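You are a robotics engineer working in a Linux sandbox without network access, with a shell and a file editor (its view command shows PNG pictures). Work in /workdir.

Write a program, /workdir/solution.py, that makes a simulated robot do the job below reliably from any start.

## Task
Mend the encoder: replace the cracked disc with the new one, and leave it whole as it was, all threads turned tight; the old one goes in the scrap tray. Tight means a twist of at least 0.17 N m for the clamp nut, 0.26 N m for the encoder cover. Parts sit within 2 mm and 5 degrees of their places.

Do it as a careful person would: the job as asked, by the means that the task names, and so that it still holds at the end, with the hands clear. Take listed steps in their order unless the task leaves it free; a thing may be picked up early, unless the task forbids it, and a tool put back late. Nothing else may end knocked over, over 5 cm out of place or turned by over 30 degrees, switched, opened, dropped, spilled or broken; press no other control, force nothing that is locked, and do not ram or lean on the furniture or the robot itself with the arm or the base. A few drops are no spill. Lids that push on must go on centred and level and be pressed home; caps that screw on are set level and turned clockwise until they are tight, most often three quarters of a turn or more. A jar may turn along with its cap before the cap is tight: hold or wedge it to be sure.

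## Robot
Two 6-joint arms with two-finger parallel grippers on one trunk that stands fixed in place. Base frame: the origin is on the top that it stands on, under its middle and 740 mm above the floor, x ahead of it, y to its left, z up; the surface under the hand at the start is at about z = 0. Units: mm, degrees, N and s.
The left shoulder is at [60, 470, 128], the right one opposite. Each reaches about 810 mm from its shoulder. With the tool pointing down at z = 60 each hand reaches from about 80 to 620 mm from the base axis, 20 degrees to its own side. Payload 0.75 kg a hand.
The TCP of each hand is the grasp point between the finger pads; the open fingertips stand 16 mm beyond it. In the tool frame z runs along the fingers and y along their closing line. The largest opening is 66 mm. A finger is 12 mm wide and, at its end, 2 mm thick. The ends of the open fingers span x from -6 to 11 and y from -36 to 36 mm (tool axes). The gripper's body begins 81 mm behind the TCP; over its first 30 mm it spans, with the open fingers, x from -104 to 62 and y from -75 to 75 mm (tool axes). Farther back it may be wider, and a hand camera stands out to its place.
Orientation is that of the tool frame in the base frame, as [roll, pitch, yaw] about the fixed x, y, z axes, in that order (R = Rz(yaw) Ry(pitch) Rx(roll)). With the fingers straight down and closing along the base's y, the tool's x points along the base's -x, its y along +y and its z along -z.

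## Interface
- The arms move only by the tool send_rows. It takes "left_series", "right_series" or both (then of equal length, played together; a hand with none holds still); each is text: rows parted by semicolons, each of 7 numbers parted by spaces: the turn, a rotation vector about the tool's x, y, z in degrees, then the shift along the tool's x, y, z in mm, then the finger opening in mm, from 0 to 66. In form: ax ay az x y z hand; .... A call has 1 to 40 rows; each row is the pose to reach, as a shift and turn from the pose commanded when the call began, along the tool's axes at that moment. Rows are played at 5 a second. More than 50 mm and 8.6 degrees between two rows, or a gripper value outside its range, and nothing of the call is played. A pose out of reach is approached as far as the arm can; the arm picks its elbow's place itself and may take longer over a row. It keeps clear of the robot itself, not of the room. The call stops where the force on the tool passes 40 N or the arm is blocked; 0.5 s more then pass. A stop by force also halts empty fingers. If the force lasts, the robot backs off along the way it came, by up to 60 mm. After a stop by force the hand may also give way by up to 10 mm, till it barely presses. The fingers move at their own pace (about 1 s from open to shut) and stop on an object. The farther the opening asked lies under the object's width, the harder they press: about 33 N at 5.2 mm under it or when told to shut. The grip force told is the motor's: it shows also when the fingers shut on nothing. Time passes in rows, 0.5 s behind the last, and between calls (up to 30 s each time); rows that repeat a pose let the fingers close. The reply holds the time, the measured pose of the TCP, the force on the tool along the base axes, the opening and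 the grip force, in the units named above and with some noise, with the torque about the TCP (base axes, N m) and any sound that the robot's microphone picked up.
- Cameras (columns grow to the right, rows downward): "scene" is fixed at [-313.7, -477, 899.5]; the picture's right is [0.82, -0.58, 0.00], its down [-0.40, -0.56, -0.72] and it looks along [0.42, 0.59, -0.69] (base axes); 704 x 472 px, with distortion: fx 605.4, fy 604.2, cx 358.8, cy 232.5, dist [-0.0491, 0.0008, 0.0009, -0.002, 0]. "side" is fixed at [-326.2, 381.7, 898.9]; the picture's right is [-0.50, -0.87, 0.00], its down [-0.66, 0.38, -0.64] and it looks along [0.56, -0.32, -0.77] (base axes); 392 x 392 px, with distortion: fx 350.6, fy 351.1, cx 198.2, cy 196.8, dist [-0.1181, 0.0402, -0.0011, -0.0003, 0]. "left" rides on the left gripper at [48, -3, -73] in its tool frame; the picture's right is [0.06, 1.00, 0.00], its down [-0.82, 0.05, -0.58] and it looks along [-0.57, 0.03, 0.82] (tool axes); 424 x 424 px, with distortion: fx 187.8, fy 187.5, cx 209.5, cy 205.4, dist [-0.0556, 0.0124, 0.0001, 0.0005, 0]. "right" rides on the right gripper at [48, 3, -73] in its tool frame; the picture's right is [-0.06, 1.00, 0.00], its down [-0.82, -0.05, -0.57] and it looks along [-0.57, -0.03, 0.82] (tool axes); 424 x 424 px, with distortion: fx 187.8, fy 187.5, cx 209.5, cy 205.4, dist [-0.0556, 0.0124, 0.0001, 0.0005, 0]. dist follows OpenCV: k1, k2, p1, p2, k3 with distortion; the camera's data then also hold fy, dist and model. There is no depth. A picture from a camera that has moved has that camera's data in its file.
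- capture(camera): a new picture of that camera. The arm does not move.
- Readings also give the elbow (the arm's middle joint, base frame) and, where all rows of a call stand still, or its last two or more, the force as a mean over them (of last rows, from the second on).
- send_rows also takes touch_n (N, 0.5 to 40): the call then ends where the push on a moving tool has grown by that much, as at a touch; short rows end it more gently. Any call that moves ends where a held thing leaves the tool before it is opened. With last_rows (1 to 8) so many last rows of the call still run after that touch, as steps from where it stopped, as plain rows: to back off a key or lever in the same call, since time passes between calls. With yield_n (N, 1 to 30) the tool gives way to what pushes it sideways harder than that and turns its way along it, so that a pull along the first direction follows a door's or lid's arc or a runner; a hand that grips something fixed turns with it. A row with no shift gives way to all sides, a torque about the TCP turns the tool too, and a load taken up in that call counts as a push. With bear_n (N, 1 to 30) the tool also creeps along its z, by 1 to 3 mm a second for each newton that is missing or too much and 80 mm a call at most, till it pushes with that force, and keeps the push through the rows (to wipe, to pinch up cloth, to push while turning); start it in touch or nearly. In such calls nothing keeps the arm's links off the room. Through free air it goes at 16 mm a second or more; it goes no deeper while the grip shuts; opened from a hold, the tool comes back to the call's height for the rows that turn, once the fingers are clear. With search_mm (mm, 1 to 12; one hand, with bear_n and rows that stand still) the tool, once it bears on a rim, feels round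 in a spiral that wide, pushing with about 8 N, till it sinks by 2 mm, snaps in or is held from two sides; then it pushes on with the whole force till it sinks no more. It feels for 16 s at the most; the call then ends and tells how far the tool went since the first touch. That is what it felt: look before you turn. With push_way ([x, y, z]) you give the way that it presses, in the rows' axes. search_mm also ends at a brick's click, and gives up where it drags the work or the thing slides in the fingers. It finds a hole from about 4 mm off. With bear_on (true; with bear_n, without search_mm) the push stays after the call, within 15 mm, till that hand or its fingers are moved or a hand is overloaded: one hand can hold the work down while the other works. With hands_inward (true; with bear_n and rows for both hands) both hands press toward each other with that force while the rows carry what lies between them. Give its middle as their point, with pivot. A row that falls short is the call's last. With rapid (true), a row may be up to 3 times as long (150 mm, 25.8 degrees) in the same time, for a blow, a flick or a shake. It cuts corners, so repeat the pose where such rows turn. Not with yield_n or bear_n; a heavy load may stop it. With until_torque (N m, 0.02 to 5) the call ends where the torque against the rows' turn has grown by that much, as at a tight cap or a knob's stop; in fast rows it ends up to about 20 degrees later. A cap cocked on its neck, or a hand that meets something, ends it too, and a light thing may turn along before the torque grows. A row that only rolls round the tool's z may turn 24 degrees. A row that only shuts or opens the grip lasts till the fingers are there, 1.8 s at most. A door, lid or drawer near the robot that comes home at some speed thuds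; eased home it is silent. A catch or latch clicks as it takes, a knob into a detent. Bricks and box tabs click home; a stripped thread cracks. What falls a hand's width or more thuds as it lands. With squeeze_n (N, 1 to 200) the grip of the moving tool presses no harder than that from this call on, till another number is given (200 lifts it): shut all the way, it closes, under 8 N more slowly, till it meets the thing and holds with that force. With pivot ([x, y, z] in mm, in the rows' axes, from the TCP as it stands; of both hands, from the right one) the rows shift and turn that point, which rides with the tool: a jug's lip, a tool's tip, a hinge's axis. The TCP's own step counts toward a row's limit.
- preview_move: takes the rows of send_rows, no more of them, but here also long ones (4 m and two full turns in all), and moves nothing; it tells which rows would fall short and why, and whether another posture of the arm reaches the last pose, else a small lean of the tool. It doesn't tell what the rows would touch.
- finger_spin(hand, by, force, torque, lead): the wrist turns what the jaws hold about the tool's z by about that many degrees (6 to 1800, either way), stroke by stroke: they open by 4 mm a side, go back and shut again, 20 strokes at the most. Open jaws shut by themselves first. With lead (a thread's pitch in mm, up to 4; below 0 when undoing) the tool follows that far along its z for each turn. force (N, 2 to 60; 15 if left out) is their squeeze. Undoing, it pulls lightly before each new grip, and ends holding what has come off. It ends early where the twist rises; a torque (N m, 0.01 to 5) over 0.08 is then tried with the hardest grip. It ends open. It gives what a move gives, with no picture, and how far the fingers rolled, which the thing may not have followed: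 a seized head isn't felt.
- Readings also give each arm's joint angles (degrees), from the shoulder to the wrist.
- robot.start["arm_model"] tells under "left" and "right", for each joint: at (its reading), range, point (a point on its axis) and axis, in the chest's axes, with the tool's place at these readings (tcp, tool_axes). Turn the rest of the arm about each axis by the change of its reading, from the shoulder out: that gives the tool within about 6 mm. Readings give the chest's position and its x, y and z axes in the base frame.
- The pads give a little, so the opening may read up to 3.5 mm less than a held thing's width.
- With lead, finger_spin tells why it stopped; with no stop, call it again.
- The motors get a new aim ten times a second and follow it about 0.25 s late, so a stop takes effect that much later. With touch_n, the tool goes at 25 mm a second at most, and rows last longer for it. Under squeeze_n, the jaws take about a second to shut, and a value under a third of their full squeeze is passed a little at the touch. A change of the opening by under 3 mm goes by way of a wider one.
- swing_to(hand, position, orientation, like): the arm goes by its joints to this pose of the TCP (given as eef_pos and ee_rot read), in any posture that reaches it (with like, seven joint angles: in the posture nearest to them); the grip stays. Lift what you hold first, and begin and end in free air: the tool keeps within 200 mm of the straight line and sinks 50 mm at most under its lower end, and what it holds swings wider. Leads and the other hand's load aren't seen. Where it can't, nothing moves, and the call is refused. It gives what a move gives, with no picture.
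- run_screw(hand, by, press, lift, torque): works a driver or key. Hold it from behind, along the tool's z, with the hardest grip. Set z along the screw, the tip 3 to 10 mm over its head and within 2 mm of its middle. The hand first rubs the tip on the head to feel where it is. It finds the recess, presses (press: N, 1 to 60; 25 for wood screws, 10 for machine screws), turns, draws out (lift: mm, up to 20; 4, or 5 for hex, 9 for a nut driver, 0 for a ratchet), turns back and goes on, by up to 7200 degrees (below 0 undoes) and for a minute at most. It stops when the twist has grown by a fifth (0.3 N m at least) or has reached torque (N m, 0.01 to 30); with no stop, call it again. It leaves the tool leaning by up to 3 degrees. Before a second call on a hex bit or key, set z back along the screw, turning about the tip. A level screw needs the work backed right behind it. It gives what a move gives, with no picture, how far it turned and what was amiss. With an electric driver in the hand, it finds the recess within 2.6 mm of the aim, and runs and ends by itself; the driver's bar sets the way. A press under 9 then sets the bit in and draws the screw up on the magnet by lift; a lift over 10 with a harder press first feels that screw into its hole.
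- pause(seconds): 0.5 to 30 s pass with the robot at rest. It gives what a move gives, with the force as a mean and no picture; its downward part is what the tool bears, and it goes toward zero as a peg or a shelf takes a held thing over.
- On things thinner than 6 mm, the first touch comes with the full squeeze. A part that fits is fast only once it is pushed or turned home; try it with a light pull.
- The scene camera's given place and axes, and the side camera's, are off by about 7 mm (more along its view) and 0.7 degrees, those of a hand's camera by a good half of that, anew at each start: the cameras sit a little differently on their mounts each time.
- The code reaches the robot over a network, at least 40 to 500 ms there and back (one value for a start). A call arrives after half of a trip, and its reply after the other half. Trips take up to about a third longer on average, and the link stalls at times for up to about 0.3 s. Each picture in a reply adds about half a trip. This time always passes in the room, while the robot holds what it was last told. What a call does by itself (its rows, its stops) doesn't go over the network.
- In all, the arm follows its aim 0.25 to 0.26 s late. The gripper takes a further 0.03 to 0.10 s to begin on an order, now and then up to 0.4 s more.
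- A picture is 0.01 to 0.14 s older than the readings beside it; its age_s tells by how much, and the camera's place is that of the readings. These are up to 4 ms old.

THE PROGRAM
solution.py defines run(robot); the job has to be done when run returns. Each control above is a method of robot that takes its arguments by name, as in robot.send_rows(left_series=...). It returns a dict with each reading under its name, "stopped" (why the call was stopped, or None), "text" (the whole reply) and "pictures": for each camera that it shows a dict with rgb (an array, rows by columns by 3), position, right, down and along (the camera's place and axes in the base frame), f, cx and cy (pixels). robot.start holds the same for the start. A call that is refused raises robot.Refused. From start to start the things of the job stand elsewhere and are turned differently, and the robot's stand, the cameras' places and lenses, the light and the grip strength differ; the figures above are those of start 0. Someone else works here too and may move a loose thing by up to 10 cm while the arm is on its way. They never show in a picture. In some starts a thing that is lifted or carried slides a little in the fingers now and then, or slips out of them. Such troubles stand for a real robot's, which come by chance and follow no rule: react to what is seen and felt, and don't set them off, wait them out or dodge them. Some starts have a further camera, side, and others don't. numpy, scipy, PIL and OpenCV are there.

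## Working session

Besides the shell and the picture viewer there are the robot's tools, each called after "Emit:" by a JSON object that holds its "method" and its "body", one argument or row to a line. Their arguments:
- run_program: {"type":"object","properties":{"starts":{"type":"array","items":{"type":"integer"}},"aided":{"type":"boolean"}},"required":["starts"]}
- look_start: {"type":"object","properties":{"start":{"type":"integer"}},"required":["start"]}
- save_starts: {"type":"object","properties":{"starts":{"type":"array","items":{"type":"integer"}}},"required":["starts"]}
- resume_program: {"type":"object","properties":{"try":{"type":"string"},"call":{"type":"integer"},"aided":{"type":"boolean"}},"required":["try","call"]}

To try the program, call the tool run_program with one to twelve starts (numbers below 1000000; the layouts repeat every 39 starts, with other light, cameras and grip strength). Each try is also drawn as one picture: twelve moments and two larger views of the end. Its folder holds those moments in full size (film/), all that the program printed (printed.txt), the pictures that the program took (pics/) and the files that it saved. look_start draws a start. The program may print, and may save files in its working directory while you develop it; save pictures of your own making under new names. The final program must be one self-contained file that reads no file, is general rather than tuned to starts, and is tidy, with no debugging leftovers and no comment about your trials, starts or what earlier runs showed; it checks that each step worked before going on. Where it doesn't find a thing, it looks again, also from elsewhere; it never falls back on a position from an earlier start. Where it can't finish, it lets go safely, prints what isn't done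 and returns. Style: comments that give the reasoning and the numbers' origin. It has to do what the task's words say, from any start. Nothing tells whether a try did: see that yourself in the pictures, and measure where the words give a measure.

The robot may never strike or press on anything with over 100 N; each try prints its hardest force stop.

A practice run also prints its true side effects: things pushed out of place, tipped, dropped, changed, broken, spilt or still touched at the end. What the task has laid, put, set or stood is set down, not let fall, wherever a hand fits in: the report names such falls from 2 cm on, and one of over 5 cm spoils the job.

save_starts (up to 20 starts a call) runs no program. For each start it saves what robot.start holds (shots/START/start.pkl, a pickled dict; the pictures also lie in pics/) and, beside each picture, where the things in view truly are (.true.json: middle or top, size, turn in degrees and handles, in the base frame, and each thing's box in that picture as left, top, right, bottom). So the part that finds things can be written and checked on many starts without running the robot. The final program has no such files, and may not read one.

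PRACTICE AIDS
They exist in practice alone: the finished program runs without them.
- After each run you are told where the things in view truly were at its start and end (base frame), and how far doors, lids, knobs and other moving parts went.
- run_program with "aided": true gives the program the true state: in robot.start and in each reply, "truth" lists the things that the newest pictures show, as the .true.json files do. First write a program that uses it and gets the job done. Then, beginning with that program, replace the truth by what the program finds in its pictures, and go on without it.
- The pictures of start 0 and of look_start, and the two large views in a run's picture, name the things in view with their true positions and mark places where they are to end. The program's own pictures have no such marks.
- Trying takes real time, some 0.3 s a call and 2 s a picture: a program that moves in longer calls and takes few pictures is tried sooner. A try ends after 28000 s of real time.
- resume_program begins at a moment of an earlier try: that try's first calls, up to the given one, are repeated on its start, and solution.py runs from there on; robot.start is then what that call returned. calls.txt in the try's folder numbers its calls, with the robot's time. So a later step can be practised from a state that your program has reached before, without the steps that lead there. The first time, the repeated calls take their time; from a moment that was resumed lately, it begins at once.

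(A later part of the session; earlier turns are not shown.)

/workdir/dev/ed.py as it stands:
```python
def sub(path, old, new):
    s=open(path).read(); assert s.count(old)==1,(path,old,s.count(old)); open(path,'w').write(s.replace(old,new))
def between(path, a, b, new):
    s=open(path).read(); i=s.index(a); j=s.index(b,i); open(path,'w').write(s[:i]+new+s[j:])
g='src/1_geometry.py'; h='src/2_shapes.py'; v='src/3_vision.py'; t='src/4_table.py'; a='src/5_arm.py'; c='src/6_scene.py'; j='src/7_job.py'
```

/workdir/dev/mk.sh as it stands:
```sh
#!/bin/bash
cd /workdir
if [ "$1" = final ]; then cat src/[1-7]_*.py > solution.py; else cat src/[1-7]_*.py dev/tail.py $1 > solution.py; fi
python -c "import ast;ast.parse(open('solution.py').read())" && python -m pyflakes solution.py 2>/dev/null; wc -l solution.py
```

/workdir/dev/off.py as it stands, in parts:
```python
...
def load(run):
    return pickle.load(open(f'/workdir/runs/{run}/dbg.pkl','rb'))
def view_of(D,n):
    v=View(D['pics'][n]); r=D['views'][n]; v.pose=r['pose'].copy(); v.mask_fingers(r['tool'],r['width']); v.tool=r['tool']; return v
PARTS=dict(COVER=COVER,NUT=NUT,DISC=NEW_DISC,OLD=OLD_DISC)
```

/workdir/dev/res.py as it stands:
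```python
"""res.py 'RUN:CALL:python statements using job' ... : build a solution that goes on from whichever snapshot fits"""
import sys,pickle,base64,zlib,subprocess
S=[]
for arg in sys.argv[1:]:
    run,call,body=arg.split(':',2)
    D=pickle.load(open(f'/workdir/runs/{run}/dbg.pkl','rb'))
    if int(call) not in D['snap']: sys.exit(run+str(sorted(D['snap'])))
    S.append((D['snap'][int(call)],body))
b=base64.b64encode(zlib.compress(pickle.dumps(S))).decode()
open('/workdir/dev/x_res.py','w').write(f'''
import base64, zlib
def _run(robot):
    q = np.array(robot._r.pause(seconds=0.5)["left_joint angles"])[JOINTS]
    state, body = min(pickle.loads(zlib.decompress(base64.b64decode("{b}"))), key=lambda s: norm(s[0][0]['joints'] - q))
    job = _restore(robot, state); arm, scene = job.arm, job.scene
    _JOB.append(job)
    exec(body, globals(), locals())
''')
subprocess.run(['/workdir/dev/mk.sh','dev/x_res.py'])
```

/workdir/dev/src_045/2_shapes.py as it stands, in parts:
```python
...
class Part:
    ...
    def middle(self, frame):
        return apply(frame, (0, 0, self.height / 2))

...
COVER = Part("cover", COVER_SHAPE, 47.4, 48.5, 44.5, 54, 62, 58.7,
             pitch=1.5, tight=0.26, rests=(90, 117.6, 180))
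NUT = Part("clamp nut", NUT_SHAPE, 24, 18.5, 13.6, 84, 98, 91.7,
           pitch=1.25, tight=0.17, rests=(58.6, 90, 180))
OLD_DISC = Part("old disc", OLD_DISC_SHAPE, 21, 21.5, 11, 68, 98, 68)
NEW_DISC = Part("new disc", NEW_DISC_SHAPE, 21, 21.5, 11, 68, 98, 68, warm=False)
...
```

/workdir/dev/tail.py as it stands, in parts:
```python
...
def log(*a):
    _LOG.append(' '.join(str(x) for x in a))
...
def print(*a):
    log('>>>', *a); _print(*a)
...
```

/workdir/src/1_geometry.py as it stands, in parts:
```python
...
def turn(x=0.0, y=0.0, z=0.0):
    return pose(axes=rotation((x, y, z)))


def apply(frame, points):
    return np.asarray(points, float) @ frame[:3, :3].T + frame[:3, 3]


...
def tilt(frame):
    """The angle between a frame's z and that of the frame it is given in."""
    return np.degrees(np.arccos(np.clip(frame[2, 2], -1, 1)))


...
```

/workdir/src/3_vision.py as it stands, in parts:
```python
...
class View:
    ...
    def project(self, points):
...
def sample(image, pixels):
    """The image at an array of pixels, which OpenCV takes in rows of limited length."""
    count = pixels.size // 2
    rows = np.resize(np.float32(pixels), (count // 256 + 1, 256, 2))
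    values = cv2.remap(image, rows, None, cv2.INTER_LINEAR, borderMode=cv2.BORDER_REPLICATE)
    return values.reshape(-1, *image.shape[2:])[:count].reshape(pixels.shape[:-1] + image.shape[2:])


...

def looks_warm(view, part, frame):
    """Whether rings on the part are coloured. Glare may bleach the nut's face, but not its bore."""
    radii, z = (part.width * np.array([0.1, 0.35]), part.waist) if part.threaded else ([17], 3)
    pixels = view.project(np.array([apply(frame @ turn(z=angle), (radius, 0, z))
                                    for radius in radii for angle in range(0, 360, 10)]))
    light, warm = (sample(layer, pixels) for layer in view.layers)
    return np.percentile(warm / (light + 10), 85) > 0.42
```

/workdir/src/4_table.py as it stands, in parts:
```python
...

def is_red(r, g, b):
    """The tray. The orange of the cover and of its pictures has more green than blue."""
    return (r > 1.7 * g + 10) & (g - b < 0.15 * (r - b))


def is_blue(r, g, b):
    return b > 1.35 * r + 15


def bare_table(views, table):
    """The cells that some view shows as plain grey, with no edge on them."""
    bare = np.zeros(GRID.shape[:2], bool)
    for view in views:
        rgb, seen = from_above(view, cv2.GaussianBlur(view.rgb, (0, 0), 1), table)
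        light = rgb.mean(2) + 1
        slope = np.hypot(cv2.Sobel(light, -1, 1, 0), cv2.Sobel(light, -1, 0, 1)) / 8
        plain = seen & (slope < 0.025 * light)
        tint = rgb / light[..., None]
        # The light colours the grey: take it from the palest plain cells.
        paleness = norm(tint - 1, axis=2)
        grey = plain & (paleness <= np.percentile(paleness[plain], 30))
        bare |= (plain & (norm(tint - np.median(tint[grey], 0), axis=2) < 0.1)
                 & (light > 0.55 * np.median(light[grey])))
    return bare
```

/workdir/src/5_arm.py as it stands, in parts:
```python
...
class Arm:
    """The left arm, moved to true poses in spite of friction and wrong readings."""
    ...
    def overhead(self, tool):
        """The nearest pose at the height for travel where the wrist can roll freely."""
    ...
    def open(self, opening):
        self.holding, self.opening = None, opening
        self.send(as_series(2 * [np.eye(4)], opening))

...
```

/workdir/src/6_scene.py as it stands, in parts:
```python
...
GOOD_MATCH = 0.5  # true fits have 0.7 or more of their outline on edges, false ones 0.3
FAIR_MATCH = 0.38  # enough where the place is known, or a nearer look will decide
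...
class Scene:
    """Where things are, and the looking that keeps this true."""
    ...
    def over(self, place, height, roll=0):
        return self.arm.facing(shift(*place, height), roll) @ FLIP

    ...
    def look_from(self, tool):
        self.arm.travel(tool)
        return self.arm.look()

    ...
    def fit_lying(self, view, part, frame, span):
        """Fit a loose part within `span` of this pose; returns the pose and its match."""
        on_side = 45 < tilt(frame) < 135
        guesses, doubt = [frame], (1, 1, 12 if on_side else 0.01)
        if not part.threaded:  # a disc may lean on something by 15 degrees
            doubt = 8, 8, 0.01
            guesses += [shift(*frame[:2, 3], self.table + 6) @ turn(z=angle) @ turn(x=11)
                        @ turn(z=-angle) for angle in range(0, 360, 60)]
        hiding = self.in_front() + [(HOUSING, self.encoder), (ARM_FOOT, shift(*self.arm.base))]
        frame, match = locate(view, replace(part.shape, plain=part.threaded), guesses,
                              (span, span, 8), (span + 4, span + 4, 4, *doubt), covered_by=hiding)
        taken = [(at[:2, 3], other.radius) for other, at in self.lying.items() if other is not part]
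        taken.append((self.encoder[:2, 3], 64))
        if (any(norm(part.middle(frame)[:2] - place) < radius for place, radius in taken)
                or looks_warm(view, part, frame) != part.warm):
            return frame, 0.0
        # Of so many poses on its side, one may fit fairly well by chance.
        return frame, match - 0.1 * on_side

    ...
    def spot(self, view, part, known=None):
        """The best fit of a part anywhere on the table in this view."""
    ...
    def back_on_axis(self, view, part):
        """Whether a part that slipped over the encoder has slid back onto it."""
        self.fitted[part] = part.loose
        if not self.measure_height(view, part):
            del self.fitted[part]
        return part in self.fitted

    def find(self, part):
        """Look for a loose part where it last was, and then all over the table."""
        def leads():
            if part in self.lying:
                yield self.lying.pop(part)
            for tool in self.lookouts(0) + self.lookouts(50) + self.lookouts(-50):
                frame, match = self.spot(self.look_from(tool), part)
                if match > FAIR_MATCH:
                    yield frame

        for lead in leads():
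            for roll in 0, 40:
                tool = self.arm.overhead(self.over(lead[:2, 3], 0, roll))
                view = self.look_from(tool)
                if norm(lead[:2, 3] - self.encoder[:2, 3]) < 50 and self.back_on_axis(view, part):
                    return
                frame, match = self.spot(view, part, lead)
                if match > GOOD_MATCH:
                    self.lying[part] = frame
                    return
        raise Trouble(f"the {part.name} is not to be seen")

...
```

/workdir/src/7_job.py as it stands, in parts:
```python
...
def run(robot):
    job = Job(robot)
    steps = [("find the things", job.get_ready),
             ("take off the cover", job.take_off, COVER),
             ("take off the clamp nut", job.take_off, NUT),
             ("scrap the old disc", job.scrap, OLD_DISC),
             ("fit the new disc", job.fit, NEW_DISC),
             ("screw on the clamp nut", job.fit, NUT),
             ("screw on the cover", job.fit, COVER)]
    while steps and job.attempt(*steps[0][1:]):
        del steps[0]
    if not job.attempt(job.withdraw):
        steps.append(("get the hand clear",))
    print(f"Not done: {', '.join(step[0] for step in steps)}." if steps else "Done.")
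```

```bash
cd /workdir; ls runs | tail -3; wc -l solution.py src/*; grep -n "===\|>>>\|others\|spot" runs/046_start105/log.txt | cut -c1-200; grep "truth clamp" runs/046_start105/log.txt | head -3
```

```text
045_start110
045_start111
046_start105
  1801 solution.py
    91 src/1_geometry.py
   194 src/2_shapes.py
   175 src/3_vision.py
   115 src/4_table.py
   317 src/5_arm.py
   328 src/6_scene.py
   433 src/7_job.py
  3454 total
1:=== fetch clamp nut (call 0)
13:   spot p1 clamp nut ('0.41', array([213.51, -55.34,  19.67]), array([ 0., -0., -1.])) [(0.45, 58, array([203., -54.])), (0.41, 179, array([214., -55.])), (0.39, 58, array([228., -56.])), (0.39, 89
20:   spot p2 clamp nut ('0.65', array([205.14, -55.02,   5.52]), array([0.71, 0.48, 0.52])) [(0.75, 58, array([205., -55.])), (0.69, 58, array([220.,  53.])), (0.66, 90, array([229.,  70.])), (0.66, 
21:=== turn_up clamp nut (call 5)
22:=== pick_up clamp nut  (call 5)
23:=== drag clamp nut (call 5)
25:>>> Mishap: the hand can't get at the clamp nut.
26:=== back_off (call 6)
28:=== fetch clamp nut (call 7)
32:   spot p3 clamp nut ('0.45', array([226.17,  74.  ,  11.34]), array([ 0.01, -1.  , -0.  ])) [(0.55, 90, array([226.,  74.])), (0.41, 58, array([228.,  68.])), (0.38, 58, array([201., -47.])), (0.3
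35:   spot p4 clamp nut ('0.40', array([228.39,  63.95,  18.11]), array([-0.,  0., -1.])) [(0.46, 58, array([228.,  72.])), (0.45, 58, array([221.,  71.])), (0.45, 90, array([226.,  75.])), (0.44, 58,
38:   spot p5 clamp nut ('0.01', array([-25.31, 205.19,   5.11]), array([-0.85, -0.05,  0.52])) [(0.5, 90, array([ 468., -192.])), (0.47, 58, array([ 490., -211.])), (0.44, 58, array([ 482., -216.])),
42:   spot p6 clamp nut ('0.38', array([180.07, 113.47,   5.24]), array([0.72, 0.45, 0.52])) [(0.52, 89, array([190., 134.])), (0.48, 58, array([180., 113.])), (0.43, 58, array([178., 121.])), (0.25, 
45:   spot p7 clamp nut ('0.43', array([ 214.94, -130.77,   18.42]), array([ 0.,  0., -1.])) [(0.43, 179, array([ 215., -131.])), (0.42, 58, array([221., -58.])), (0.42, 58, array([229., -53.])), (0.4
48:   spot p8 clamp nut ('0.45', array([226.36,  74.19,  10.94]), array([-0., -1., -0.])) [(0.55, 90, array([226.,  74.])), (0.42, 58, array([217.,  62.])), (0.41, 179, array([228.,  63.])), (0.4, 58,
51:   spot p9 clamp nut ('0.41', array([228.55,  64.28,  17.76]), array([-0.,  0., -1.])) [(0.47, 58, array([229.,  70.])), (0.45, 90, array([226.,  76.])), (0.45, 89, array([231.,  73.])), (0.44, 89,
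54:   spot p10 clamp nut ('0.58', array([226.83,  73.15,  10.44]), array([ 0.02, -1.  ,  0.  ])) [(0.68, 89, array([227.,  73.])), (0.59, 58, array([233.,  59.])), (0.58, 179, array([227.,  62.])), (0
57:   spot p11 clamp nut ('0.50', array([226.19,  71.51,   4.48]), array([ 0.  , -0.85,  0.52])) [(0.6, 58, array([226.,  72.])), (0.59, 89, array([226.,  73.])), (0.58, 89, array([226.,  73.])), (0.5
60:   spot p12 clamp nut ('0.63', array([225.93,  73.12,   9.44]), array([-0., -1.,  0.])) [(0.67, 89, array([226.,  73.])), (0.63, 89, array([226.,  73.])), (0.5, 0, array([225.,  62.])), (0.46, 89, 
61:=== turn_up clamp nut (call 29)
62:=== pick_up clamp nut  (call 29)
69:      others [(0.78, 58, array([225.,  68.])), (0.77, 90, array([223.,  74.])), (0.72, 58, array([233.,  66.]))]
81:      others [(0.76, 90, array([217.,  73.])), (0.65, 58, array([222.,  67.])), (0.61, 89, array([218.,  46.]))]
82:>>> Mishap: the arm can't reach there.
83:=== back_off (call 43)
87:=== fetch clamp nut (call 46)
92:   spot p15 clamp nut ('0.45', array([220.39,  59.77,  18.42]), array([-0., -0., -1.])) [(0.54, 89, array([213., -58.])), (0.54, 58, array([126., -50.])), (0.53, 90, array([220.,  72.])), (0.52, 89
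95:   spot p16 clamp nut ('0.49', array([220.26,  73.16,  10.77]), array([ 0.01, -1.  ,  0.  ])) [(0.59, 89, array([220.,  73.])), (0.59, 89, array([220.,  73.])), (0.45, 89, array([215.,  54.])), (0.
99:   spot p17 clamp nut ('0.05', array([-15.49, 189.8 ,   5.16]), array([-0.68,  0.51,  0.52])) [(0.33, 58, array([ 480., -217.])), (0.29, 58, array([ 487., -211.])), (0.29, 179, array([ 482., -205.]
103:   spot p18 clamp nut ('0.12', array([ 27.25, 198.41,   4.96]), array([-0.69, -0.51,  0.52])) [(0.52, 89, array([191., 134.])), (0.42, 58, array([180., 115.])), (0.29, 58, array([ 15., 205.])), (0
106:   spot p19 clamp nut ('0.48', array([ 214.52, -128.39,   18.82]), array([-0., -0., -1.])) [(0.48, 179, array([ 215., -128.])), (0.45, 58, array([178., 122.])), (0.43, 90, array([204., -30.])), (0
109:   spot p20 clamp nut ('0.43', array([220.59,  74.21,  10.19]), array([ 0.01, -1.  , -0.01])) [(0.53, 90, array([221.,  74.])), (0.44, 58, array([222.,  68.])), (0.39, 58, array([212.,  62.])), (0
113:   spot p21 clamp nut ('0.44', array([212.82, -40.86,  18.43]), array([-0., -0., -1.])) [(0.48, 58, array([223.,  72.])), (0.45, 90, array([220.,  75.])), (0.44, 58, array([229.,  62.])), (0.44, 1
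116:   spot p22 clamp nut ('0.49', array([222.  ,  61.63,  17.74]), array([-0., -0., -1.])) [(0.58, 89, array([221.,  73.])), (0.49, 90, array([222.,  73.])), (0.49, 89, array([231.,  57.])), (0.49, 5
119:   spot p23 clamp nut ('0.53', array([220.26,  72.08,   9.29]), array([ 0.02, -1.  ,  0.  ])) [(0.62, 89, array([220.,  72.])), (0.48, 0, array([220.,  61.])), (0.44, 58, array([228.,  56.])), (0.
120:=== turn_up clamp nut (call 69)
121:=== pick_up clamp nut  (call 69)
128:      others [(0.79, 90, array([218.,  74.])), (0.59, 58, array([220.,  71.])), (0.58, 58, array([228.,  61.]))]
134:      others [(0.79, 90, array([218.,  73.])), (0.57, 58, array([217.,  71.])), (0.53, 90, array([218.,  45.]))]
137:=== lift clamp nut [-10.14   0.    15.13] (call 79)
144:=== set_aside clamp nut (call 82)
145:=== set_down clamp nut [196.    34.    -0.95] 80 -90.0 (call 84)
167:      others [(0.76, 90, array([211.,  34.])), (0.59, 58, array([207.,  33.])), (0.57, 58, array([196.,  41.]))]
168:=== turn_up clamp nut (call 94)
169:=== pick_up clamp nut  (call 94)
173:      others [(0.8, 89, array([209.,  33.])), (0.79, 89, array([209.,  32.])), (0.78, 90, array([182.,  29.]))]
178:      others [(0.81, 89, array([182.,  29.])), (0.75, 90, array([209.,  33.])), (0.54, 89, array([211.,  26.]))]
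179:=== back_off (call 100)
184:=== turn_up clamp nut (call 104)
185:=== pick_up clamp nut  (call 104)
192:      others [(0.65, 58, array([187.,  39.])), (0.64, 90, array([208.,  35.])), (0.6, 0, array([199.,  32.]))]
193:=== back_off (call 109)
198:=== pick_up clamp nut  (call 113)
205:      others [(0.66, 89, array([210.,  33.])), (0.61, 89, array([210.,  34.])), (0.41, 58, array([197.,  41.]))]
206:=== back_off (call 118)
211:=== turn_up clamp nut (call 122)
212:=== pick_up clamp nut  (call 122)
219:      others [(0.76, 89, array([209.,  32.])), (0.76, 58, array([202.,  30.])), (0.75, 89, array([182.,  29.]))]
222:      others [(0.75, 89, array([182.,  29.])), (0.68, 89, array([208.,  31.])), (0.58, 89, array([211.,  38.]))]
228:=== lift clamp nut [-6.62  0.   20.31] (call 132)
235:=== set_aside clamp nut (call 135)
236:=== set_down clamp nut [196.    34.    -0.95] -80 -8.0 (call 136)
252:=== pick_up clamp nut  (call 144)
261:      others [(0.71, 0, array([199.,  34.])), (0.62, 58, array([195.,  23.])), (0.55, 58, array([208.,  28.]))]
266:      others [(0.85, 0, array([198.,  34.])), (0.6, 179, array([198.,  34.])), (0.49, 89, array([198.,  44.]))]
269:=== lift clamp nut [ 0.   0.  18.5] (call 154)
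276:=== set_aside clamp nut (call 157)
278:=== set_down clamp nut [196.    34.    -0.95] 0 -0.0 (call 158)
294:      others [(0.7, 0, array([195.,  35.])), (0.58, 58, array([192.,  22.])), (0.54, 179, array([195.,  35.]))]
295:>>> True
   truth clamp nut [226.0, 65.0, 13.0] tilt 90 yaw -179.0
   truth clamp nut [221.0, 65.0, 13.0] tilt 90 yaw -179.0
   truth clamp nut [221.0, 65.0, 12.0] tilt 90 yaw -179.0
```

```bash
cd /workdir; sed -n 1,30p dev/show.py; cat dev/off.py; sed -n 62,82p runs/046_start105/log.txt | sed -e 's/ 0\.000/ 0/g' | cut -c1-190
```

```text
"""show.py RUN [-z zoom] [-b box] pics... : overlays of the fits"""
import sys,pickle,numpy as np,cv2,argparse
ap=argparse.ArgumentParser(); ap.add_argument('items',nargs='+'); ap.add_argument('-z',type=float,default=1.2); ap.add_argument('-b',type=int,default=0); ap.add_argument('-c',type=int,default=3); ap.add_argument('-n',action='store_true'); ap.add_argument('-f',default='')
a=ap.parse_args(); ims=[]
for it in a.items:
    if '_' in it: run=it; D=pickle.load(open(f'/workdir/runs/{run}/dbg.pkl','rb')); continue
    n=int(it); rgb=np.asarray(D['pics'][n]['rgb']).astype(np.uint8); im=cv2.resize(rgb,None,fx=a.z,fy=a.z,interpolation=cv2.INTER_CUBIC)
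    fits=[f for f in D['fits'] if f['pic']==n and a.f in f['name']]; lab=f'{run} p{n}'
    for k,f in enumerate(fits):
        col=[(0,255,0),(255,0,255),(0,255,255),(255,255,0)][k%4]; lab+=f" {f['name']}{f['match']:.2f}"
        if not a.n:
            for p in f['px']: cv2.circle(im,tuple(np.round(((p+.5)*a.z-.5)*4).astype(int).tolist()),4,col,-1,cv2.LINE_AA,2)
    if a.b:
        c=fits[-1]['px'].mean(0) if fits and len(fits[-1]['px']) else np.array([212,212]); c=np.clip(c,a.b/2,424-a.b/2); x,y=((c-a.b/2)*a.z).astype(int); im=im[y:y+int(a.b*a.z),x:x+int(a.b*a.z)].copy()
    cv2.putText(im,lab[:70],(3,14),0,0.45,(0,0,0),3); cv2.putText(im,lab[:70],(3,14),0,0.45,(255,255,0),1); ims.append(im)
h=max(i.shape[0] for i in ims); w=max(i.shape[1] for i in ims); c=min(a.c,len(ims))
W=np.zeros((h*((len(ims)+c-1)//c),w*c,3),np.uint8)
for k,i in enumerate(ims): W[k//c*h:k//c*h+i.shape[0],k%c*w:k%c*w+i.shape[1]]=i
cv2.imwrite('/tmp/m.png',W[...,::-1])
"""offline helpers"""
import pickle,sys,glob,numpy as np
src=''.join(open(f).read() for f in sorted(glob.glob('/workdir/src/[1-7]_*.py')))
exec(src)
np.set_printoptions(precision=2, suppress=True, linewidth=200)
def load(run):
    return pickle.load(open(f'/workdir/runs/{run}/dbg.pkl','rb'))
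def view_of(D,n):
    v=View(D['pics'][n]); r=D['views'][n]; v.pose=r['pose'].copy(); v.mask_fingers(r['tool'],r['width']); v.tool=r['tool']; return v
PARTS=dict(COVER=COVER,NUT=NUT,DISC=NEW_DISC,OLD=OLD_DISC)
=== pick_up clamp nut  (call 29)
c31 t306.1 travel/roll/send n7 [0 0 -131.079 0 0 -0.000 40]  [229.0, 77.3, 173.9] q6 170.6 F [2.4, -5.3, 1.2] Mz -0.04 w 39.9 0.0  
c32 t310.6 move/go/send n19 [15.095 -28.137 10.675 39.729 22.820 3.215 40.000]  [216.2, 34.5, 175.6] q6 164.2 F [-1.5, 11.1, -2.8] Mz 0.02 w 39.9 0.0  
      move miss [-0.38 -0.13 -0.33] tilt 0.38 within 6.0
c33 t313.1 move/go/send n9 [-0.300 -0.382 -0.231 53.685 21.763 100.181 40.000]  [216.5, 31.8, 62.2] q6 170.3 F [0.2, 0.4, 1.2] Mz -0.08 w 39.9 0.2  
      move miss [2.06 0.28 0.84] tilt 0.36 within 6.0
   fit p13 fit_lying NUT m=0.77 at [223.33  73.94  10.86] d [-2.6   0.82  1.42] rot [ 0.06 -0.   -0.36] tilt 89.9
      others [(0.78, 58, array([225.,  68.])), (0.77, 90, array([223.,  74.])), (0.72, 58, array([233.,  66.]))]
c35 t315.2 move/go/send n3 [0.142 0.671 0.146 -4.743 4.819 -7.002 40.000]  [214.0, 36.1, 57.2] q6 170.8 F [2.4, -9.2, -0.6] Mz -0.03 w 39.9 0.1  
c36 t316.6 move/go/send n3 [0.413 1.229 0.229 -1.339 -2.083 -10.330 40.000]  [212.5, 34.8, 65.2] q6 170.9 F [0.0, 0.3, -3.1] Mz 0.02 w 39.9 0.0  
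      move miss [-0.71  1.05  0.26] tilt 0.20 within 2
c37 t318.0 lower/go/send n19 [-0.085 -0.518 -0.732 -2.522 -3.996 48.862 40.000] {'touch_n': 8} [212.1, 35.8, 63.4] q6 170.9 F [-2.4, 5.3, -0.7] Mz -0.01 w 39.9 0.0 stopped in row 3 (left han
c38 t320.0 lower/go/send n19 [0.236 0.172 0.007 0.544 -1.610 42.861 40.000] {'touch_n': 8} [211.8, 39.1, 51.2] q6 171.0 F [-1.0, 4.0, -1.0] Mz 0.01 w 39.9 0.1 stopped in row 7 (left hand): t
c39 t322.0 lower/go/send n14 [0.205 0.118 -0.619 -2.379 -4.531 30.902 40.000] {'touch_n': 8} [212.7, 44.5, 38.1] q6 171.2 F [-0.7, 5.1, -0.6] Mz 0.0 w 39.9 0.1 stopped in row 6 (left hand): 
   truth clamp nut [221.0, 65.0, 13.0] tilt 90 yaw -179.0
c40 t324.1 lower/go/send n9 [0.110 0.419 -1.062 -3.911 -6.453 16.959 40.000] {'touch_n': 8} [215.3, 50.2, 28.3] q6 171.5 F [-1.7, 5.9, -0.9] Mz 0.07 w 39.9 0.0 stopped in row 7 (left hand): 
c41 t325.6 lower/go/send n6 [0.057 0.536 -1.005 -3.857 -6.092 5.341 40.000] {'touch_n': 8} [215.5, 50.5, 26.7] q6 171.9 F [-0.5, 3.0, 0.5] Mz -0.09 w 39.9 0.1 stopped in row 4 (left hand): t
c42 t327.2 lower/go/send n6 [0.056 0.287 -0.764 -4.372 -6.263 3.774 40.000] {'touch_n': 8} [216.0, 51.0, 28.9] q6 171.9 F [-1.7, 7.3, -0.2] Mz -0.07 w 39.9 0.1 stopped in row 4 (left hand): 
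   fit p14 fit_lying NUT m=0.76 at [217.36  72.97  11.59] d [-5.97 -0.97  0.73] rot [0.24 0.   1.69] tilt 90.1
      others [(0.76, 90, array([217.,  73.])), (0.65, 58, array([222.,  67.])), (0.61, 89, array([218.,  46.]))]
>>> Mishap: the arm can't reach there.
```

```bash
cd /workdir; python dev/show.py 046_start105 2 8 13 14
```

```text
(no output)
```

View /tmp/m.png

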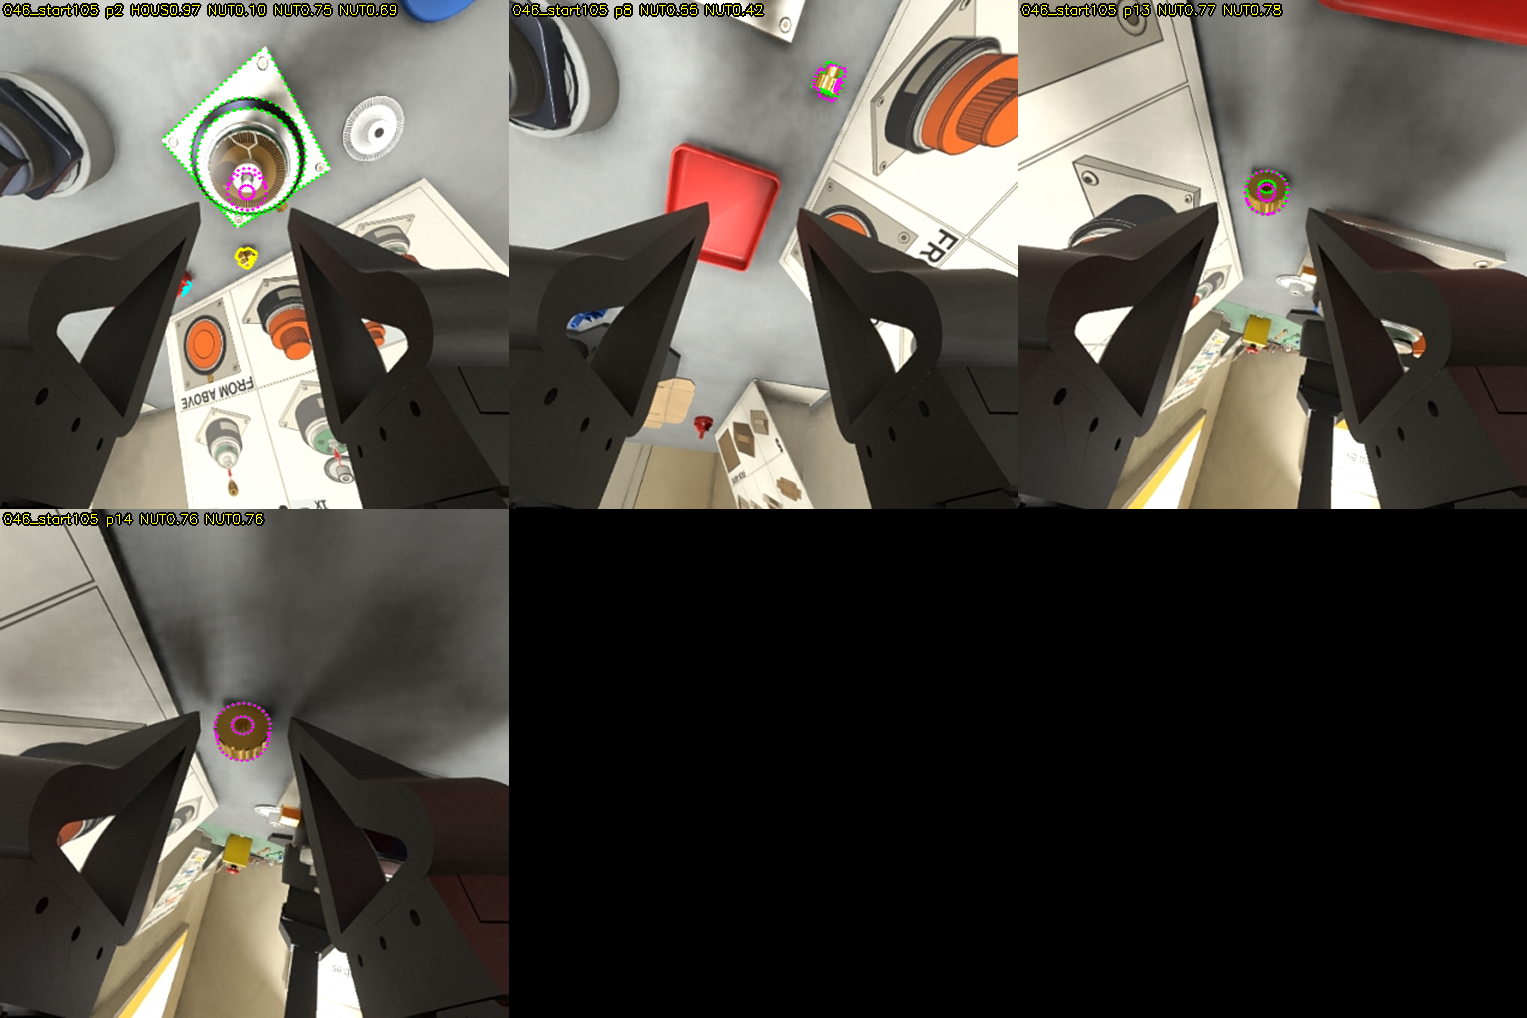

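```bash
cd /workdir; python - <<'EOF'
exec(open('dev/ed.py').read())
between(v, 'def looks_warm', 'XXXX' if False else '    return np.percentile(warm', '''def is_red(r, g, b):
    """The tray. Orange, brass and brown have more green than blue."""
    return (r > 1.7 * g + 10) & (g - b < 0.15 * (r - b))


def is_blue(r, g, b):
    return b > 1.35 * r + 15


def looks_warm(view, part, frame):
    """Whether rings on the part are coloured. Glare may bleach the nut's face, but not its bore."""
    radii, z = (part.width * np.array([0.1, 0.35]), part.waist) if part.threaded else ([17], 3)
    pixels = view.project(np.array([apply(frame @ turn(z=angle), (radius, 0, z))
                                    for radius in radii for angle in range(0, 360, 10)]))
    light, warm = (sample(layer, pixels) for layer in view.layers)
    warm[is_red(*sample(view.rgb, pixels).T)] = 0
''')
between(t, 'def is_red', 'def bare_table', '')
sub(c, '''        if (any(norm(part.middle(frame)[:2] - place) < radius for place, radius in taken)
                or looks_warm(view, part, frame) != part.warm):
''', '''        middle = part.middle(frame)
        if (any(norm(middle[:2] - place) < radius for place, radius in taken)
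                or sample(view.open, view.project(middle)) < 0.5  # a sliver fits anything
                or looks_warm(view, part, frame) != part.warm):
''')
EOF
cat > dev/s1.py <<'EOF'
exec(open('/workdir/dev/off.py').read())
import re,copy
_P={p.name:p for p in (COVER,NUT,OLD_DISC,NEW_DISC)}
def restore(state):
    a,s=copy.deepcopy(state); arm=Arm.__new__(Arm); arm.__dict__.update(a); arm.holding=None
    sc=Scene(arm); sc.__dict__.update(s)
    for k in 'fitted','lying': setattr(sc,k,{_P[p]:v for p,v in s[k].items()})
    return sc
def one(job):
    run,n,name,call,tr=job
    D=load(run); sc=restore(D['snap'][call]); part=_P[name]; sc.lying.pop(part,None); sc.fitted.pop(part,None)
    if n not in D['views']: return None
    v=view_of(D,n); f,m=sc.spot(v,part)
    if f is None: return run,n,name,0,None,None,None
    return run,n,name,round(m,2),int(tilt(f)),part.middle(f)[:2].round(),None if tr is None else round(norm(part.middle(f)[:2]-tr[:2]))
jobs=[]
for run in sys.argv[1:]:
    call=0; T={}; L=open(f'/workdir/runs/{run}/log.txt').read().split('\n')
    for l in L:
        m=re.match(r'=== .*call (\d+)',l)
        if m: call=int(m[1])
        m=re.match(r'\s+truth (.*) \[(.*)\] tilt',l)
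        if m: T[m[1].replace('encoder ','').replace('cracked','old')]=np.array(eval(m[2]))
        m=re.match(r'\s+spot p(\d+) (clamp nut|cover|old disc|new disc)',l)
        if m and m[2]!='new disc': jobs.append((run,int(m[1]),m[2],call,T.get(m[2])))
from multiprocessing import Pool
with Pool(4) as p:
    for r in p.map(one,jobs):
        if r: print(*r)
EOF
nproc; python dev/s1.py 045_start105 046_start105
```

```text
2
045_start105 28 clamp nut 0.13 90 [219. -86.] 151
045_start105 29 clamp nut 0.57 58 [225.  59.] 6
045_start105 31 clamp nut 0.54 179 [226.  60.] 5
045_start105 33 clamp nut 0.52 89 [226.  63.] 2
045_start105 36 clamp nut 0.57 179 [226.  60.] 5
045_start105 38 clamp nut 0.51 179 [226.  60.] 5
045_start105 73 clamp nut 0.25 90 [ 220. -133.] 168
045_start105 74 clamp nut 0.87 0 [193.  32.] 2
045_start105 93 cover 1.0 0 [  1. 229.] 3
046_start105 1 clamp nut 0.18 90 [ 217. -131.] None
046_start105 2 clamp nut 0.64 0 [227.  59.] 6
046_start105 3 clamp nut 0.45 90 [226.  65.] 1
046_start105 4 clamp nut 0.4 179 [228.  64.] 3
046_start105 5 clamp nut 0.01 58 [-33. 205.] 295
046_start105 6 clamp nut 0.38 58 [187. 118.] 66
046_start105 7 clamp nut 0.17 90 [ 221. -132.] 197
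046_start105 8 clamp nut 0.45 90 [226.  65.] 0
046_start105 9 clamp nut 0.41 179 [229.  64.] 3
046_start105 10 clamp nut 0.58 89 [227.  64.] 2
046_start105 11 clamp nut 0.5 58 [226.  63.] 2
046_start105 12 clamp nut 0.53 89 [226.  64.] 1
046_start105 15 clamp nut 0.45 179 [220.  60.] 5
046_start105 16 clamp nut 0.49 89 [220.  64.] 2
046_start105 17 clamp nut 0.05 58 [-22. 195.] 275
046_start105 18 clamp nut 0.12 58 [ 21. 194.] 238
046_start105 19 clamp nut 0.17 58 [ 220. -124.] 189
046_start105 20 clamp nut 0.43 90 [221.  65.] 0
046_start105 21 clamp nut 0.38 58 [221.  64.] 1
046_start105 22 clamp nut 0.49 179 [222.  62.] 4
046_start105 23 clamp nut 0.52 89 [220.  63.] 2
```

```bash
cd /workdir; R=$(for d in runs/03[2-9]_* runs/04[0-4]_* runs/045_start10[149]; do [ -f $d/dbg.pkl ] && [ -f $d/log.txt ] && basename $d; done); echo $R | wc -w; sed -i 's/D=load(run); sc=restore/D=load(run)\n    if call not in D["snap"]: return None\n    sc=restore/; s/Pool(4)/Pool(2)/' dev/s1.py; timeout 560 python dev/s1.py $R > /tmp/s1.txt; wc -l /tmp/s1.txt; python - <<'EOF'
import re,numpy as np
T=[];F=[]
for l in open('/tmp/s1.txt'):
    m=re.match(r'(\S+) (\d+) (clamp nut|cover|old disc) (\S+) (\S+) (\[.*\]|None) (\S+)',l)
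    if m[7]=='None': continue
    (T if int(m[7])<15 else F).append((float(m[4]),l.strip()))
print('true',len(T),np.histogram([t[0] for t in T],[0,.3,.38,.42,.46,.5,.6,2])[0]); print('false',len(F),np.histogram([t[0] for t in F],[-1,.3,.38,.42,.46,.5,.6,2])[0])
for f in sorted(F)[::-1][:14]: print(f[1])
EOF
```

```text
27
0 /tmp/s1.txt
true 0 [0 0 0 0 0 0 0]
false 0 [0 0 0 0 0 0 0]
```

```bash
cd /workdir; python - <<'EOF'
s=open('dev/s1.py').read()
s=s.replace("import re,copy","import re,copy,functools\nload=functools.lru_cache(1)(load)\ncv2.setNumThreads(1)")
s=s.replace("p.map(one,jobs)","p.imap(one,jobs,4)").replace("if r: print(*r)","if r: print(*r,flush=True)")
s=s.replace("from multiprocessing","import collections\ncnt=collections.Counter(); J=[]\nfor q in jobs:\n    cnt[q[0],q[2]]+=1\n    if cnt[q[0],q[2]]<=12 and q[4] is not None: J.append(q)\njobs=J; print(len(jobs),file=sys.stderr)\nfrom multiprocessing")
open('dev/s1.py','w').write(s)
EOF
R=$(for d in runs/03[2-9]_* runs/04[0-4]_* runs/045_start10[149]; do [ -f $d/dbg.pkl ] && [ -f $d/log.txt ] && basename $d; done); OMP_NUM_THREADS=1 OPENBLAS_NUM_THREADS=1 timeout 540 python dev/s1.py $R > /tmp/s1.txt; wc -l /tmp/s1.txt; cat > /tmp/h.py <<'EOF'
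import re,numpy as np
T=[];F=[]
for l in open('/tmp/s1.txt'):
    m=re.match(r'(\S+) (\d+) (clamp nut|cover|old disc) (\S+) (\S+) (\[.*\]|None) (\S+)',l)
    if m[7]=='None': continue
    (T if int(m[7])<15 else F).append((float(m[4]),l.strip()))
print('true',len(T),np.histogram([t[0] for t in T],[0,.3,.38,.42,.46,.5,.6,2])[0]); print('false',len(F),np.histogram([t[0] for t in F],[-1,.3,.38,.42,.46,.5,.6,2])[0])
for f in sorted(F)[::-1][:14]: print(f[1])
EOF
python /tmp/h.py
```

```text
154 /tmp/s1.txt
true 101 [ 1  1  1  0  2  1 95]
false 32 [24  1  0  0  1  0  6]
032_start7 24 cover 1.0 0 [ 47. 277.] 15
032_start7 33 cover 0.95 0 [ 38. 197.] 17
032_start20 153 clamp nut 0.75 58 [184. 218.] 15
032_start20 148 clamp nut 0.75 58 [184. 219.] 15
032_start20 158 clamp nut 0.67 58 [184. 218.] 15
032_start20 152 clamp nut 0.63 58 [185. 218.] 15
032_start20 154 clamp nut 0.46 0 [186. 212.] 18
032_start20 33 cover 0.3 90 [147. -83.] 480
032_start9 38 clamp nut 0.29 58 [377. 418.] 2853
032_start9 39 clamp nut 0.28 179 [347. 451.] 2826
032_start1 50 clamp nut 0.26 179 [285. 264.] 167
032_start9 41 clamp nut 0.24 58 [279. -40.] 2759
032_start9 36 clamp nut 0.23 90 [369. 387.] 2844
032_start20 37 cover 0.21 90 [142. -80.] 474154
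```

```bash
cd /workdir; python - <<'EOF'
exec(open('dev/ed.py').read())
sub(c, '''            for roll in 0, 40:
                tool = self.arm.overhead(self.over(lead[:2, 3], 0, roll))
                view = self.look_from(tool)
                if norm(lead[:2, 3] - self.encoder[:2, 3]) < 50 and self.back_on_axis(view, part):
                    return
                frame, match = self.spot(view, part, lead)
                if match > GOOD_MATCH:
                    self.lying[part] = frame
                    return
''', '''            # From up here the nut is 20 pixels wide; at the second look a fair fit has to do.
            for roll, least in (0, GOOD_MATCH), (40, FAIR_MATCH):
                view = self.look_from(self.arm.overhead(self.over(lead[:2, 3], 0, roll)))
                if norm(lead[:2, 3] - self.encoder[:2, 3]) < 50 and self.back_on_axis(view, part):
                    return
                frame, match = self.spot(view, part, lead)
                if match > least:
                    self.lying[part] = frame
                    return
                if match > FAIR_MATCH:
                    lead = frame
''')
EOF
grep -n "is_red\|is_blue" src/*; sed -n 160,190p src/3_vision.py; cat dev/x_drop.py | head -60
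```

```text
src/3_vision.py:167:def is_red(r, g, b):
src/3_vision.py:172:def is_blue(r, g, b):
src/3_vision.py:182:    warm[is_red(*sample(view.rgb, pixels).T)] = 0
src/6_scene.py:97:        self.tray = find_colour(views, is_red, self.table + 14, 62)
src/6_scene.py:98:        self.carrier = find_colour(views, is_blue, self.table + 6, 38)
src/6_scene.py:271:            self.tray = find_colour([view], is_red, self.table + 14, 62)
    shifts, three turns), both along `axes`. Returns the pose and its match.
    """
    return max((refine(view, shape, scan(view, shape, guess, span, axes, covered_by),
                       guesses[0], doubt, axes, covered_by) for guess in guesses),
               key=lambda fit: fit[1])


def is_red(r, g, b):
    """The tray. Orange, brass and brown have more green than blue."""
    return (r > 1.7 * g + 10) & (g - b < 0.15 * (r - b))


def is_blue(r, g, b):
    return b > 1.35 * r + 15


def looks_warm(view, part, frame):
    """Whether rings on the part are coloured. Glare may bleach the nut's face, but not its bore."""
    radii, z = (part.width * np.array([0.1, 0.35]), part.waist) if part.threaded else ([17], 3)
    pixels = view.project(np.array([apply(frame @ turn(z=angle), (radius, 0, z))
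                                    for radius in radii for angle in range(0, 360, 10)]))
    light, warm = (sample(layer, pixels) for layer in view.layers)
    warm[is_red(*sample(view.rgb, pixels).T)] = 0
    return np.percentile(warm / (light + 10), 85) > 0.42


def _true(name):
    x = _TRUTH.get(name); return x
def _run(robot):
    job = Job(robot); arm, scene = job.arm, job.scene
    _JOB.append(job)
    rng = np.random.default_rng(int(abs(robot.start['left_eef_pos'][0]) * 10))
    job.attempt(job.get_ready)
    DATA = []
    def shots(part, name):
        robot.pause(seconds=2)
        arm.open(part.opening)
        arm.travel(arm.overhead(scene.over(scene.encoder[:2, 3], 0, 0))); arm.look()
        x = _true(name); c = np.array(x['centre'][:2], float)
        print('DROPPED', name, x['centre'], x['tilt'], x['yaw'])
        for z, roll in (170, 0), (170, 40), (125 if part is COVER else 95, 0), (125 if part is COVER else 95, 70):
            try:
                t = scene.over(c + rng.normal(0, 4, 2), z, roll)
                if z == 170: t = arm.overhead(t)
                elif scene.clearance(t, part) < 3: continue
                arm.travel(t); arm.look()
                x = _true(name)
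                DATA.append(dict(pic=_N['pic'], part=part.name, truth=x, z=z, roll=roll)); _snap(job); DATA[-1]['call'] = _N['call']
            except Trouble as e:
                log('no view', e)
        pickle.dump(DATA, open('data.pkl', 'wb'))
    def drop(part, name):
        places = scene.free_places(part); place = places[rng.integers(min(4, len(places)))]
        if rng.random() < 0.35: place = scene.encoder[:2, 3] + rng.uniform(25, 55) * rotation((0, 0, rng.uniform(0, 360)))[:2, 0]
        t = scene.over(place, 185, rng.uniform(-90, 90)) @ turn(y=rng.uniform(-45, 45))
        try: arm.travel(t)
        except Trouble: pass
        arm.open(66)
        shots(part, name)
    for part, name, n in (COVER, 'encoder cover', 3), (NUT, 'clamp nut', 4):
        for k in range(n):
            if not job.attempt(job.fetch, part): print('FAILED fetch', name); break
            if k == n - 1: job.attempt(job.set_aside, part); break
            drop(part, name)
            if part is COVER and _true(name)['tilt'] > 45:
                scene.lying[COVER] = shift(*_true(name)['centre'][:2], scene.table); break
```

```bash
cd /workdir; cat > dev/s2.py <<'EOF'
exec(open('/workdir/dev/off.py').read())
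import os
n=bad=0; M={}
for run in sys.argv[1:]:
    D=load(run)
    for f in D['fits']:
        if f['who']=='fit_lying' and f['match']>0.55 and f['pic'] in D['views'] and f['pic']>7:
            v=view_of(D,f['pic']); v.pose=f['cam']; part=PARTS[f['name']]; fr=f['frame']; n+=1
            op=sample(v.open, v.project(part.middle(fr))); w=looks_warm(v,part,fr)
            radii, z = (part.width * np.array([0.1, 0.35]), part.waist) if part.threaded else ([17], 3)
            px=v.project(np.array([apply(fr @ turn(z=a), (r, 0, z)) for r in radii for a in range(0, 360, 10)]))
            M.setdefault(f['name'],[]).append(is_red(*sample(v.rgb,px).T).mean())
            if op<.5 or w!=part.warm: bad+=1; print(run,f['pic'],f['name'],round(f['match'],2),fr[:3,3],'open',op,'warm',w)
print(n,bad,{k:np.sort(m)[-4:] for k,m in M.items()})
EOF
python dev/s2.py $(ls runs | grep "^045_\|^029_") | tail -30
```

```text
029_start32 61 DISC 0.59 [178.05 -84.9   -2.14] open 1.0 warm True
029_start32 65 DISC 0.62 [175.12 -73.65  -1.27] open 1.0 warm True
029_start32 87 DISC 0.63 [177.72 -85.33  -2.11] open 1.0 warm True
029_start32 91 DISC 0.62 [174.84 -73.83  -0.94] open 1.0 warm True
029_start32 99 DISC 0.58 [172.66 -73.38  -0.79] open 1.0 warm True
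029_start32 111 DISC 0.62 [178.25 -84.96  -2.17] open 1.0 warm True
029_start32 115 DISC 0.61 [174.83 -74.03  -1.01] open 1.0 warm True
029_start32 137 DISC 0.63 [177.95 -85.06  -2.31] open 1.0 warm True
029_start32 161 DISC 0.62 [177.75 -85.04  -2.14] open 1.0 warm True
029_start32 165 DISC 0.61 [174.65 -74.19  -1.2 ] open 1.0 warm True
029_start32 185 DISC 0.6 [178.21 -85.    -2.04] open 1.0 warm True
029_start32 189 DISC 0.62 [174.86 -73.97  -0.82] open 1.0 warm True
029_start38 55 NUT 0.75 [162.25  25.26  -4.48] open 0.0625 warm True
045_start109 49 NUT 0.56 [250.14 -72.09   2.36] open 1.0 warm False
411 14 {'COVER': array([0., 0., 0., 0.]), 'NUT': array([0.01, 0.01, 0.07, 1.  ]), 'OLD': array([0., 0., 0., 0.]), 'DISC': array([0., 0., 0., 0.])}
```

```bash
cd /workdir; python dev/res.py "045_start105:126:print(job.attempt(job.take_off, NUT))" "032_start20:423:print(job.attempt(job.take_off, NUT))" "032_start1:201:print(job.attempt(job.take_off, NUT))" "032_start30:143:print(job.attempt(job.take_off, NUT))" "032_start24:117:print(job.attempt(job.take_off, COVER))"
```

```text
1806 solution.py
```

Emit:
{"method": "resume_program", "body": {
  "try": "runs/045_start105",
  "call": 126,
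  "aided": true
}}

```text
start 105: the program ran to its end; ended at 428 s after 104 calls; force stops 0; side effects: none; picture: runs/047_start105/film.png
truly, at the start (base frame, mm): new disc middle [178.0, 253.0, 8.0], turned -159.0 degrees; encoder cover middle [125.0, 140.0, 82.0], turned -90.0 degrees; encoder scrap top [165.0, -90.0, 4.0], turned -90.0 degrees; leaflet middle [424.0, -680.0, 133.0], turned -90.0 degrees; card tray left back ear middle [184.0, -558.0, 2.0], turned to 0.0 degrees (shut 90.0, open 0.0); card tray left outer wall middle [95.0, -552.0, 2.0], turned to 0.0 degrees (shut 90.0, open 0.0); card tray back wall middle [186.0, -680.0, 2.0], turned to 0.0 degrees (shut 90.0, open 0.0); leaflet middle [354.0, 74.0, 133.0], turned -90.0 degrees; disc carrier middle [95.0, 340.0, 11.0], turned -90.0 degrees; red impeller middle [270.0, -770.0, 23.0], turned -90.0 degrees; card tray middle [95.0, -680.0, 2.0], turned -90.0 degrees
truly, at the end (base frame, mm): new disc middle [178.0, 253.0, 8.0], turned -159.0 degrees; clamp nut middle [197.0, 37.0, 10.0], turned -16.0 degrees; encoder cover middle [2.0, 232.0, 28.0], turned -142.0 degrees; cracked disc middle [125.0, 140.0, 76.0], turned -90.0 degrees; encoder scrap top [165.0, -90.0, 4.0], turned -90.0 degrees; scrap tray middle [165.0, -90.0, 12.0], turned -90.0 degrees; leaflet middle [354.0, 74.0, 133.0], turned -90.0 degrees; disc carrier middle [95.0, 340.0, 11.0], turned -90.0 degrees; leaflet middle [424.0, -680.0, 133.0], turned -90.0 degrees; card tray left back ear middle [184.0, -558.0, 2.0], turned to 0.0 degrees (shut 90.0, open 0.0); card tray left outer wall middle [95.0, -552.0, 2.0], turned to 0.0 degrees (shut 90.0, open 0.0); card tray back wall middle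 [186.0, -680.0, 2.0], turned to 0.0 degrees (shut 90.0, open 0.0); blue impeller middle [0.0, -320.0, 23.0], turned -79.0 degrees; red impeller middle [270.0, -770.0, 23.0], turned -90.0 degrees; card tray middle [95.0, -680.0, 2.0], turned -90.0 degrees
truly, parts that move: card tray left back ear turns from 90 (shut) to 0 (open) degrees: 0 at the start, 0 to 0 on the way, 0 at the end; card tray left outer wall turns from 90 (shut) to 0 (open) degrees: 0 at the start, 0 to 0 on the way, 0 at the end; card tray back wall turns from 90 (shut) to 0 (open) degrees: 0 at the start, 0 to 0 on the way, 0 at the end
Mishap: the clamp nut is no longer where it was.
True
calls 103 pics 21 time 427.6 cpu 16
```

Emit:
{"method": "resume_program", "body": {
  "try": "runs/032_start1",
  "call": 201,
  "aided": true
}}

```text
start 1: the program ran to its end; ended at 577 s after 107 calls; force stops 0; side effects: none; picture: runs/048_start1/film.png
truly, at the start (base frame, mm): new disc middle [222.0, 56.0, 13.0], turned -78.0 degrees; encoder cover middle [175.0, 140.0, 82.0], turned -90.0 degrees; encoder scrap top [215.0, -90.0, 4.0], turned -90.0 degrees; leaflet middle [439.0, 228.0, 133.0], turned -98.0 degrees; disc carrier middle [145.0, 340.0, 11.0], turned -90.0 degrees; card tray left back ear middle [234.0, -558.0, 2.0], turned to 0.0 degrees (shut 90.0, open 0.0); card tray left inner wall middle [145.0, -488.0, 2.0], turned to 0.0 degrees (shut 90.0, open 0.0); leaflet middle [474.0, -680.0, 133.0], turned -90.0 degrees; card tray left wall top middle [145.0, -520.0, 2.0], turned to 0.0 degrees (shut 90.0, open 0.0); card tray left outer wall middle [145.0, -552.0, 2.0], turned to 0.0 degrees (shut 90.0, open 0.0); card tray back wall middle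 [236.0, -680.0, 2.0], turned to 0.0 degrees (shut 90.0, open 0.0); card tray middle [145.0, -680.0, 2.0], turned -90.0 degrees; blue impeller middle [50.0, -320.0, 23.0], turned -79.0 degrees; red impeller middle [320.0, -770.0, 23.0], turned -90.0 degrees; scrap tray middle [215.0, -90.0, 12.0], turned -90.0 degrees
truly, at the end (base frame, mm): new disc middle [222.0, 56.0, 13.0], turned -78.0 degrees; clamp nut middle [172.0, 262.0, 10.0], turned -38.0 degrees; encoder cover middle [248.0, 241.0, 34.0], turned -126.0 degrees; cracked disc middle [175.0, 140.0, 76.0], turned -90.0 degrees; encoder scrap top [215.0, -90.0, 4.0], turned -90.0 degrees; disc carrier middle [145.0, 340.0, 11.0], turned -90.0 degrees; leaflet middle [483.0, 227.0, 133.0], turned -91.0 degrees; card tray left back ear middle [234.0, -558.0, 2.0], turned to 0.0 degrees (shut 90.0, open 0.0); scrap tray middle [215.0, -90.0, 12.0], turned -90.0 degrees; card tray left inner wall middle [145.0, -488.0, 2.0], turned to 0.0 degrees (shut 90.0, open 0.0); leaflet middle [474.0, -680.0, 133.0], turned -90.0 degrees; card tray left wall top middle [145.0, -520.0, 2.0], turned to 0.0 degrees (shut 90.0, open 0.0); card tray left outer wall middle [145.0, -552.0, 2.0], turned to 0.0 degrees (shut 90.0, open 0.0); card tray back wall middle [236.0, -680.0, 2.0], turned to 0.0 degrees (shut 90.0, open 0.0); card tray middle [145.0, -680.0, 2.0], turned -90.0 degrees; blue impeller middle [50.0, -320.0, 23.0], turned -79.0 degrees
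truly, parts that move: card tray left back ear turns from 90 (shut) to 0 (open) degrees: 0 at the start, 0 to 0 on the way, 0 at the end; card tray left inner wall turns from 90 (shut) to 0 (open) degrees: 0 at the start, 0 to 0 on the way, 0 at the end; card tray left wall top turns from 90 (shut) to 0 (open) degrees: 0 at the start, 0 to 0 on the way, 0 at the end; card tray left outer wall turns from 90 (shut) to 0 (open) degrees: 0 at the start, 0 to 0 on the way, 0 at the end; card tray back wall turns from 90 (shut) to 0 (open) degrees: 0 at the start, 0 to 0 on the way, 0 at the end
Mishap: the clamp nut is no longer where it was.
Mishap: the clamp nut is no longer where it was.
True
calls 106 pics 23 time 577.0 cpu 21
```

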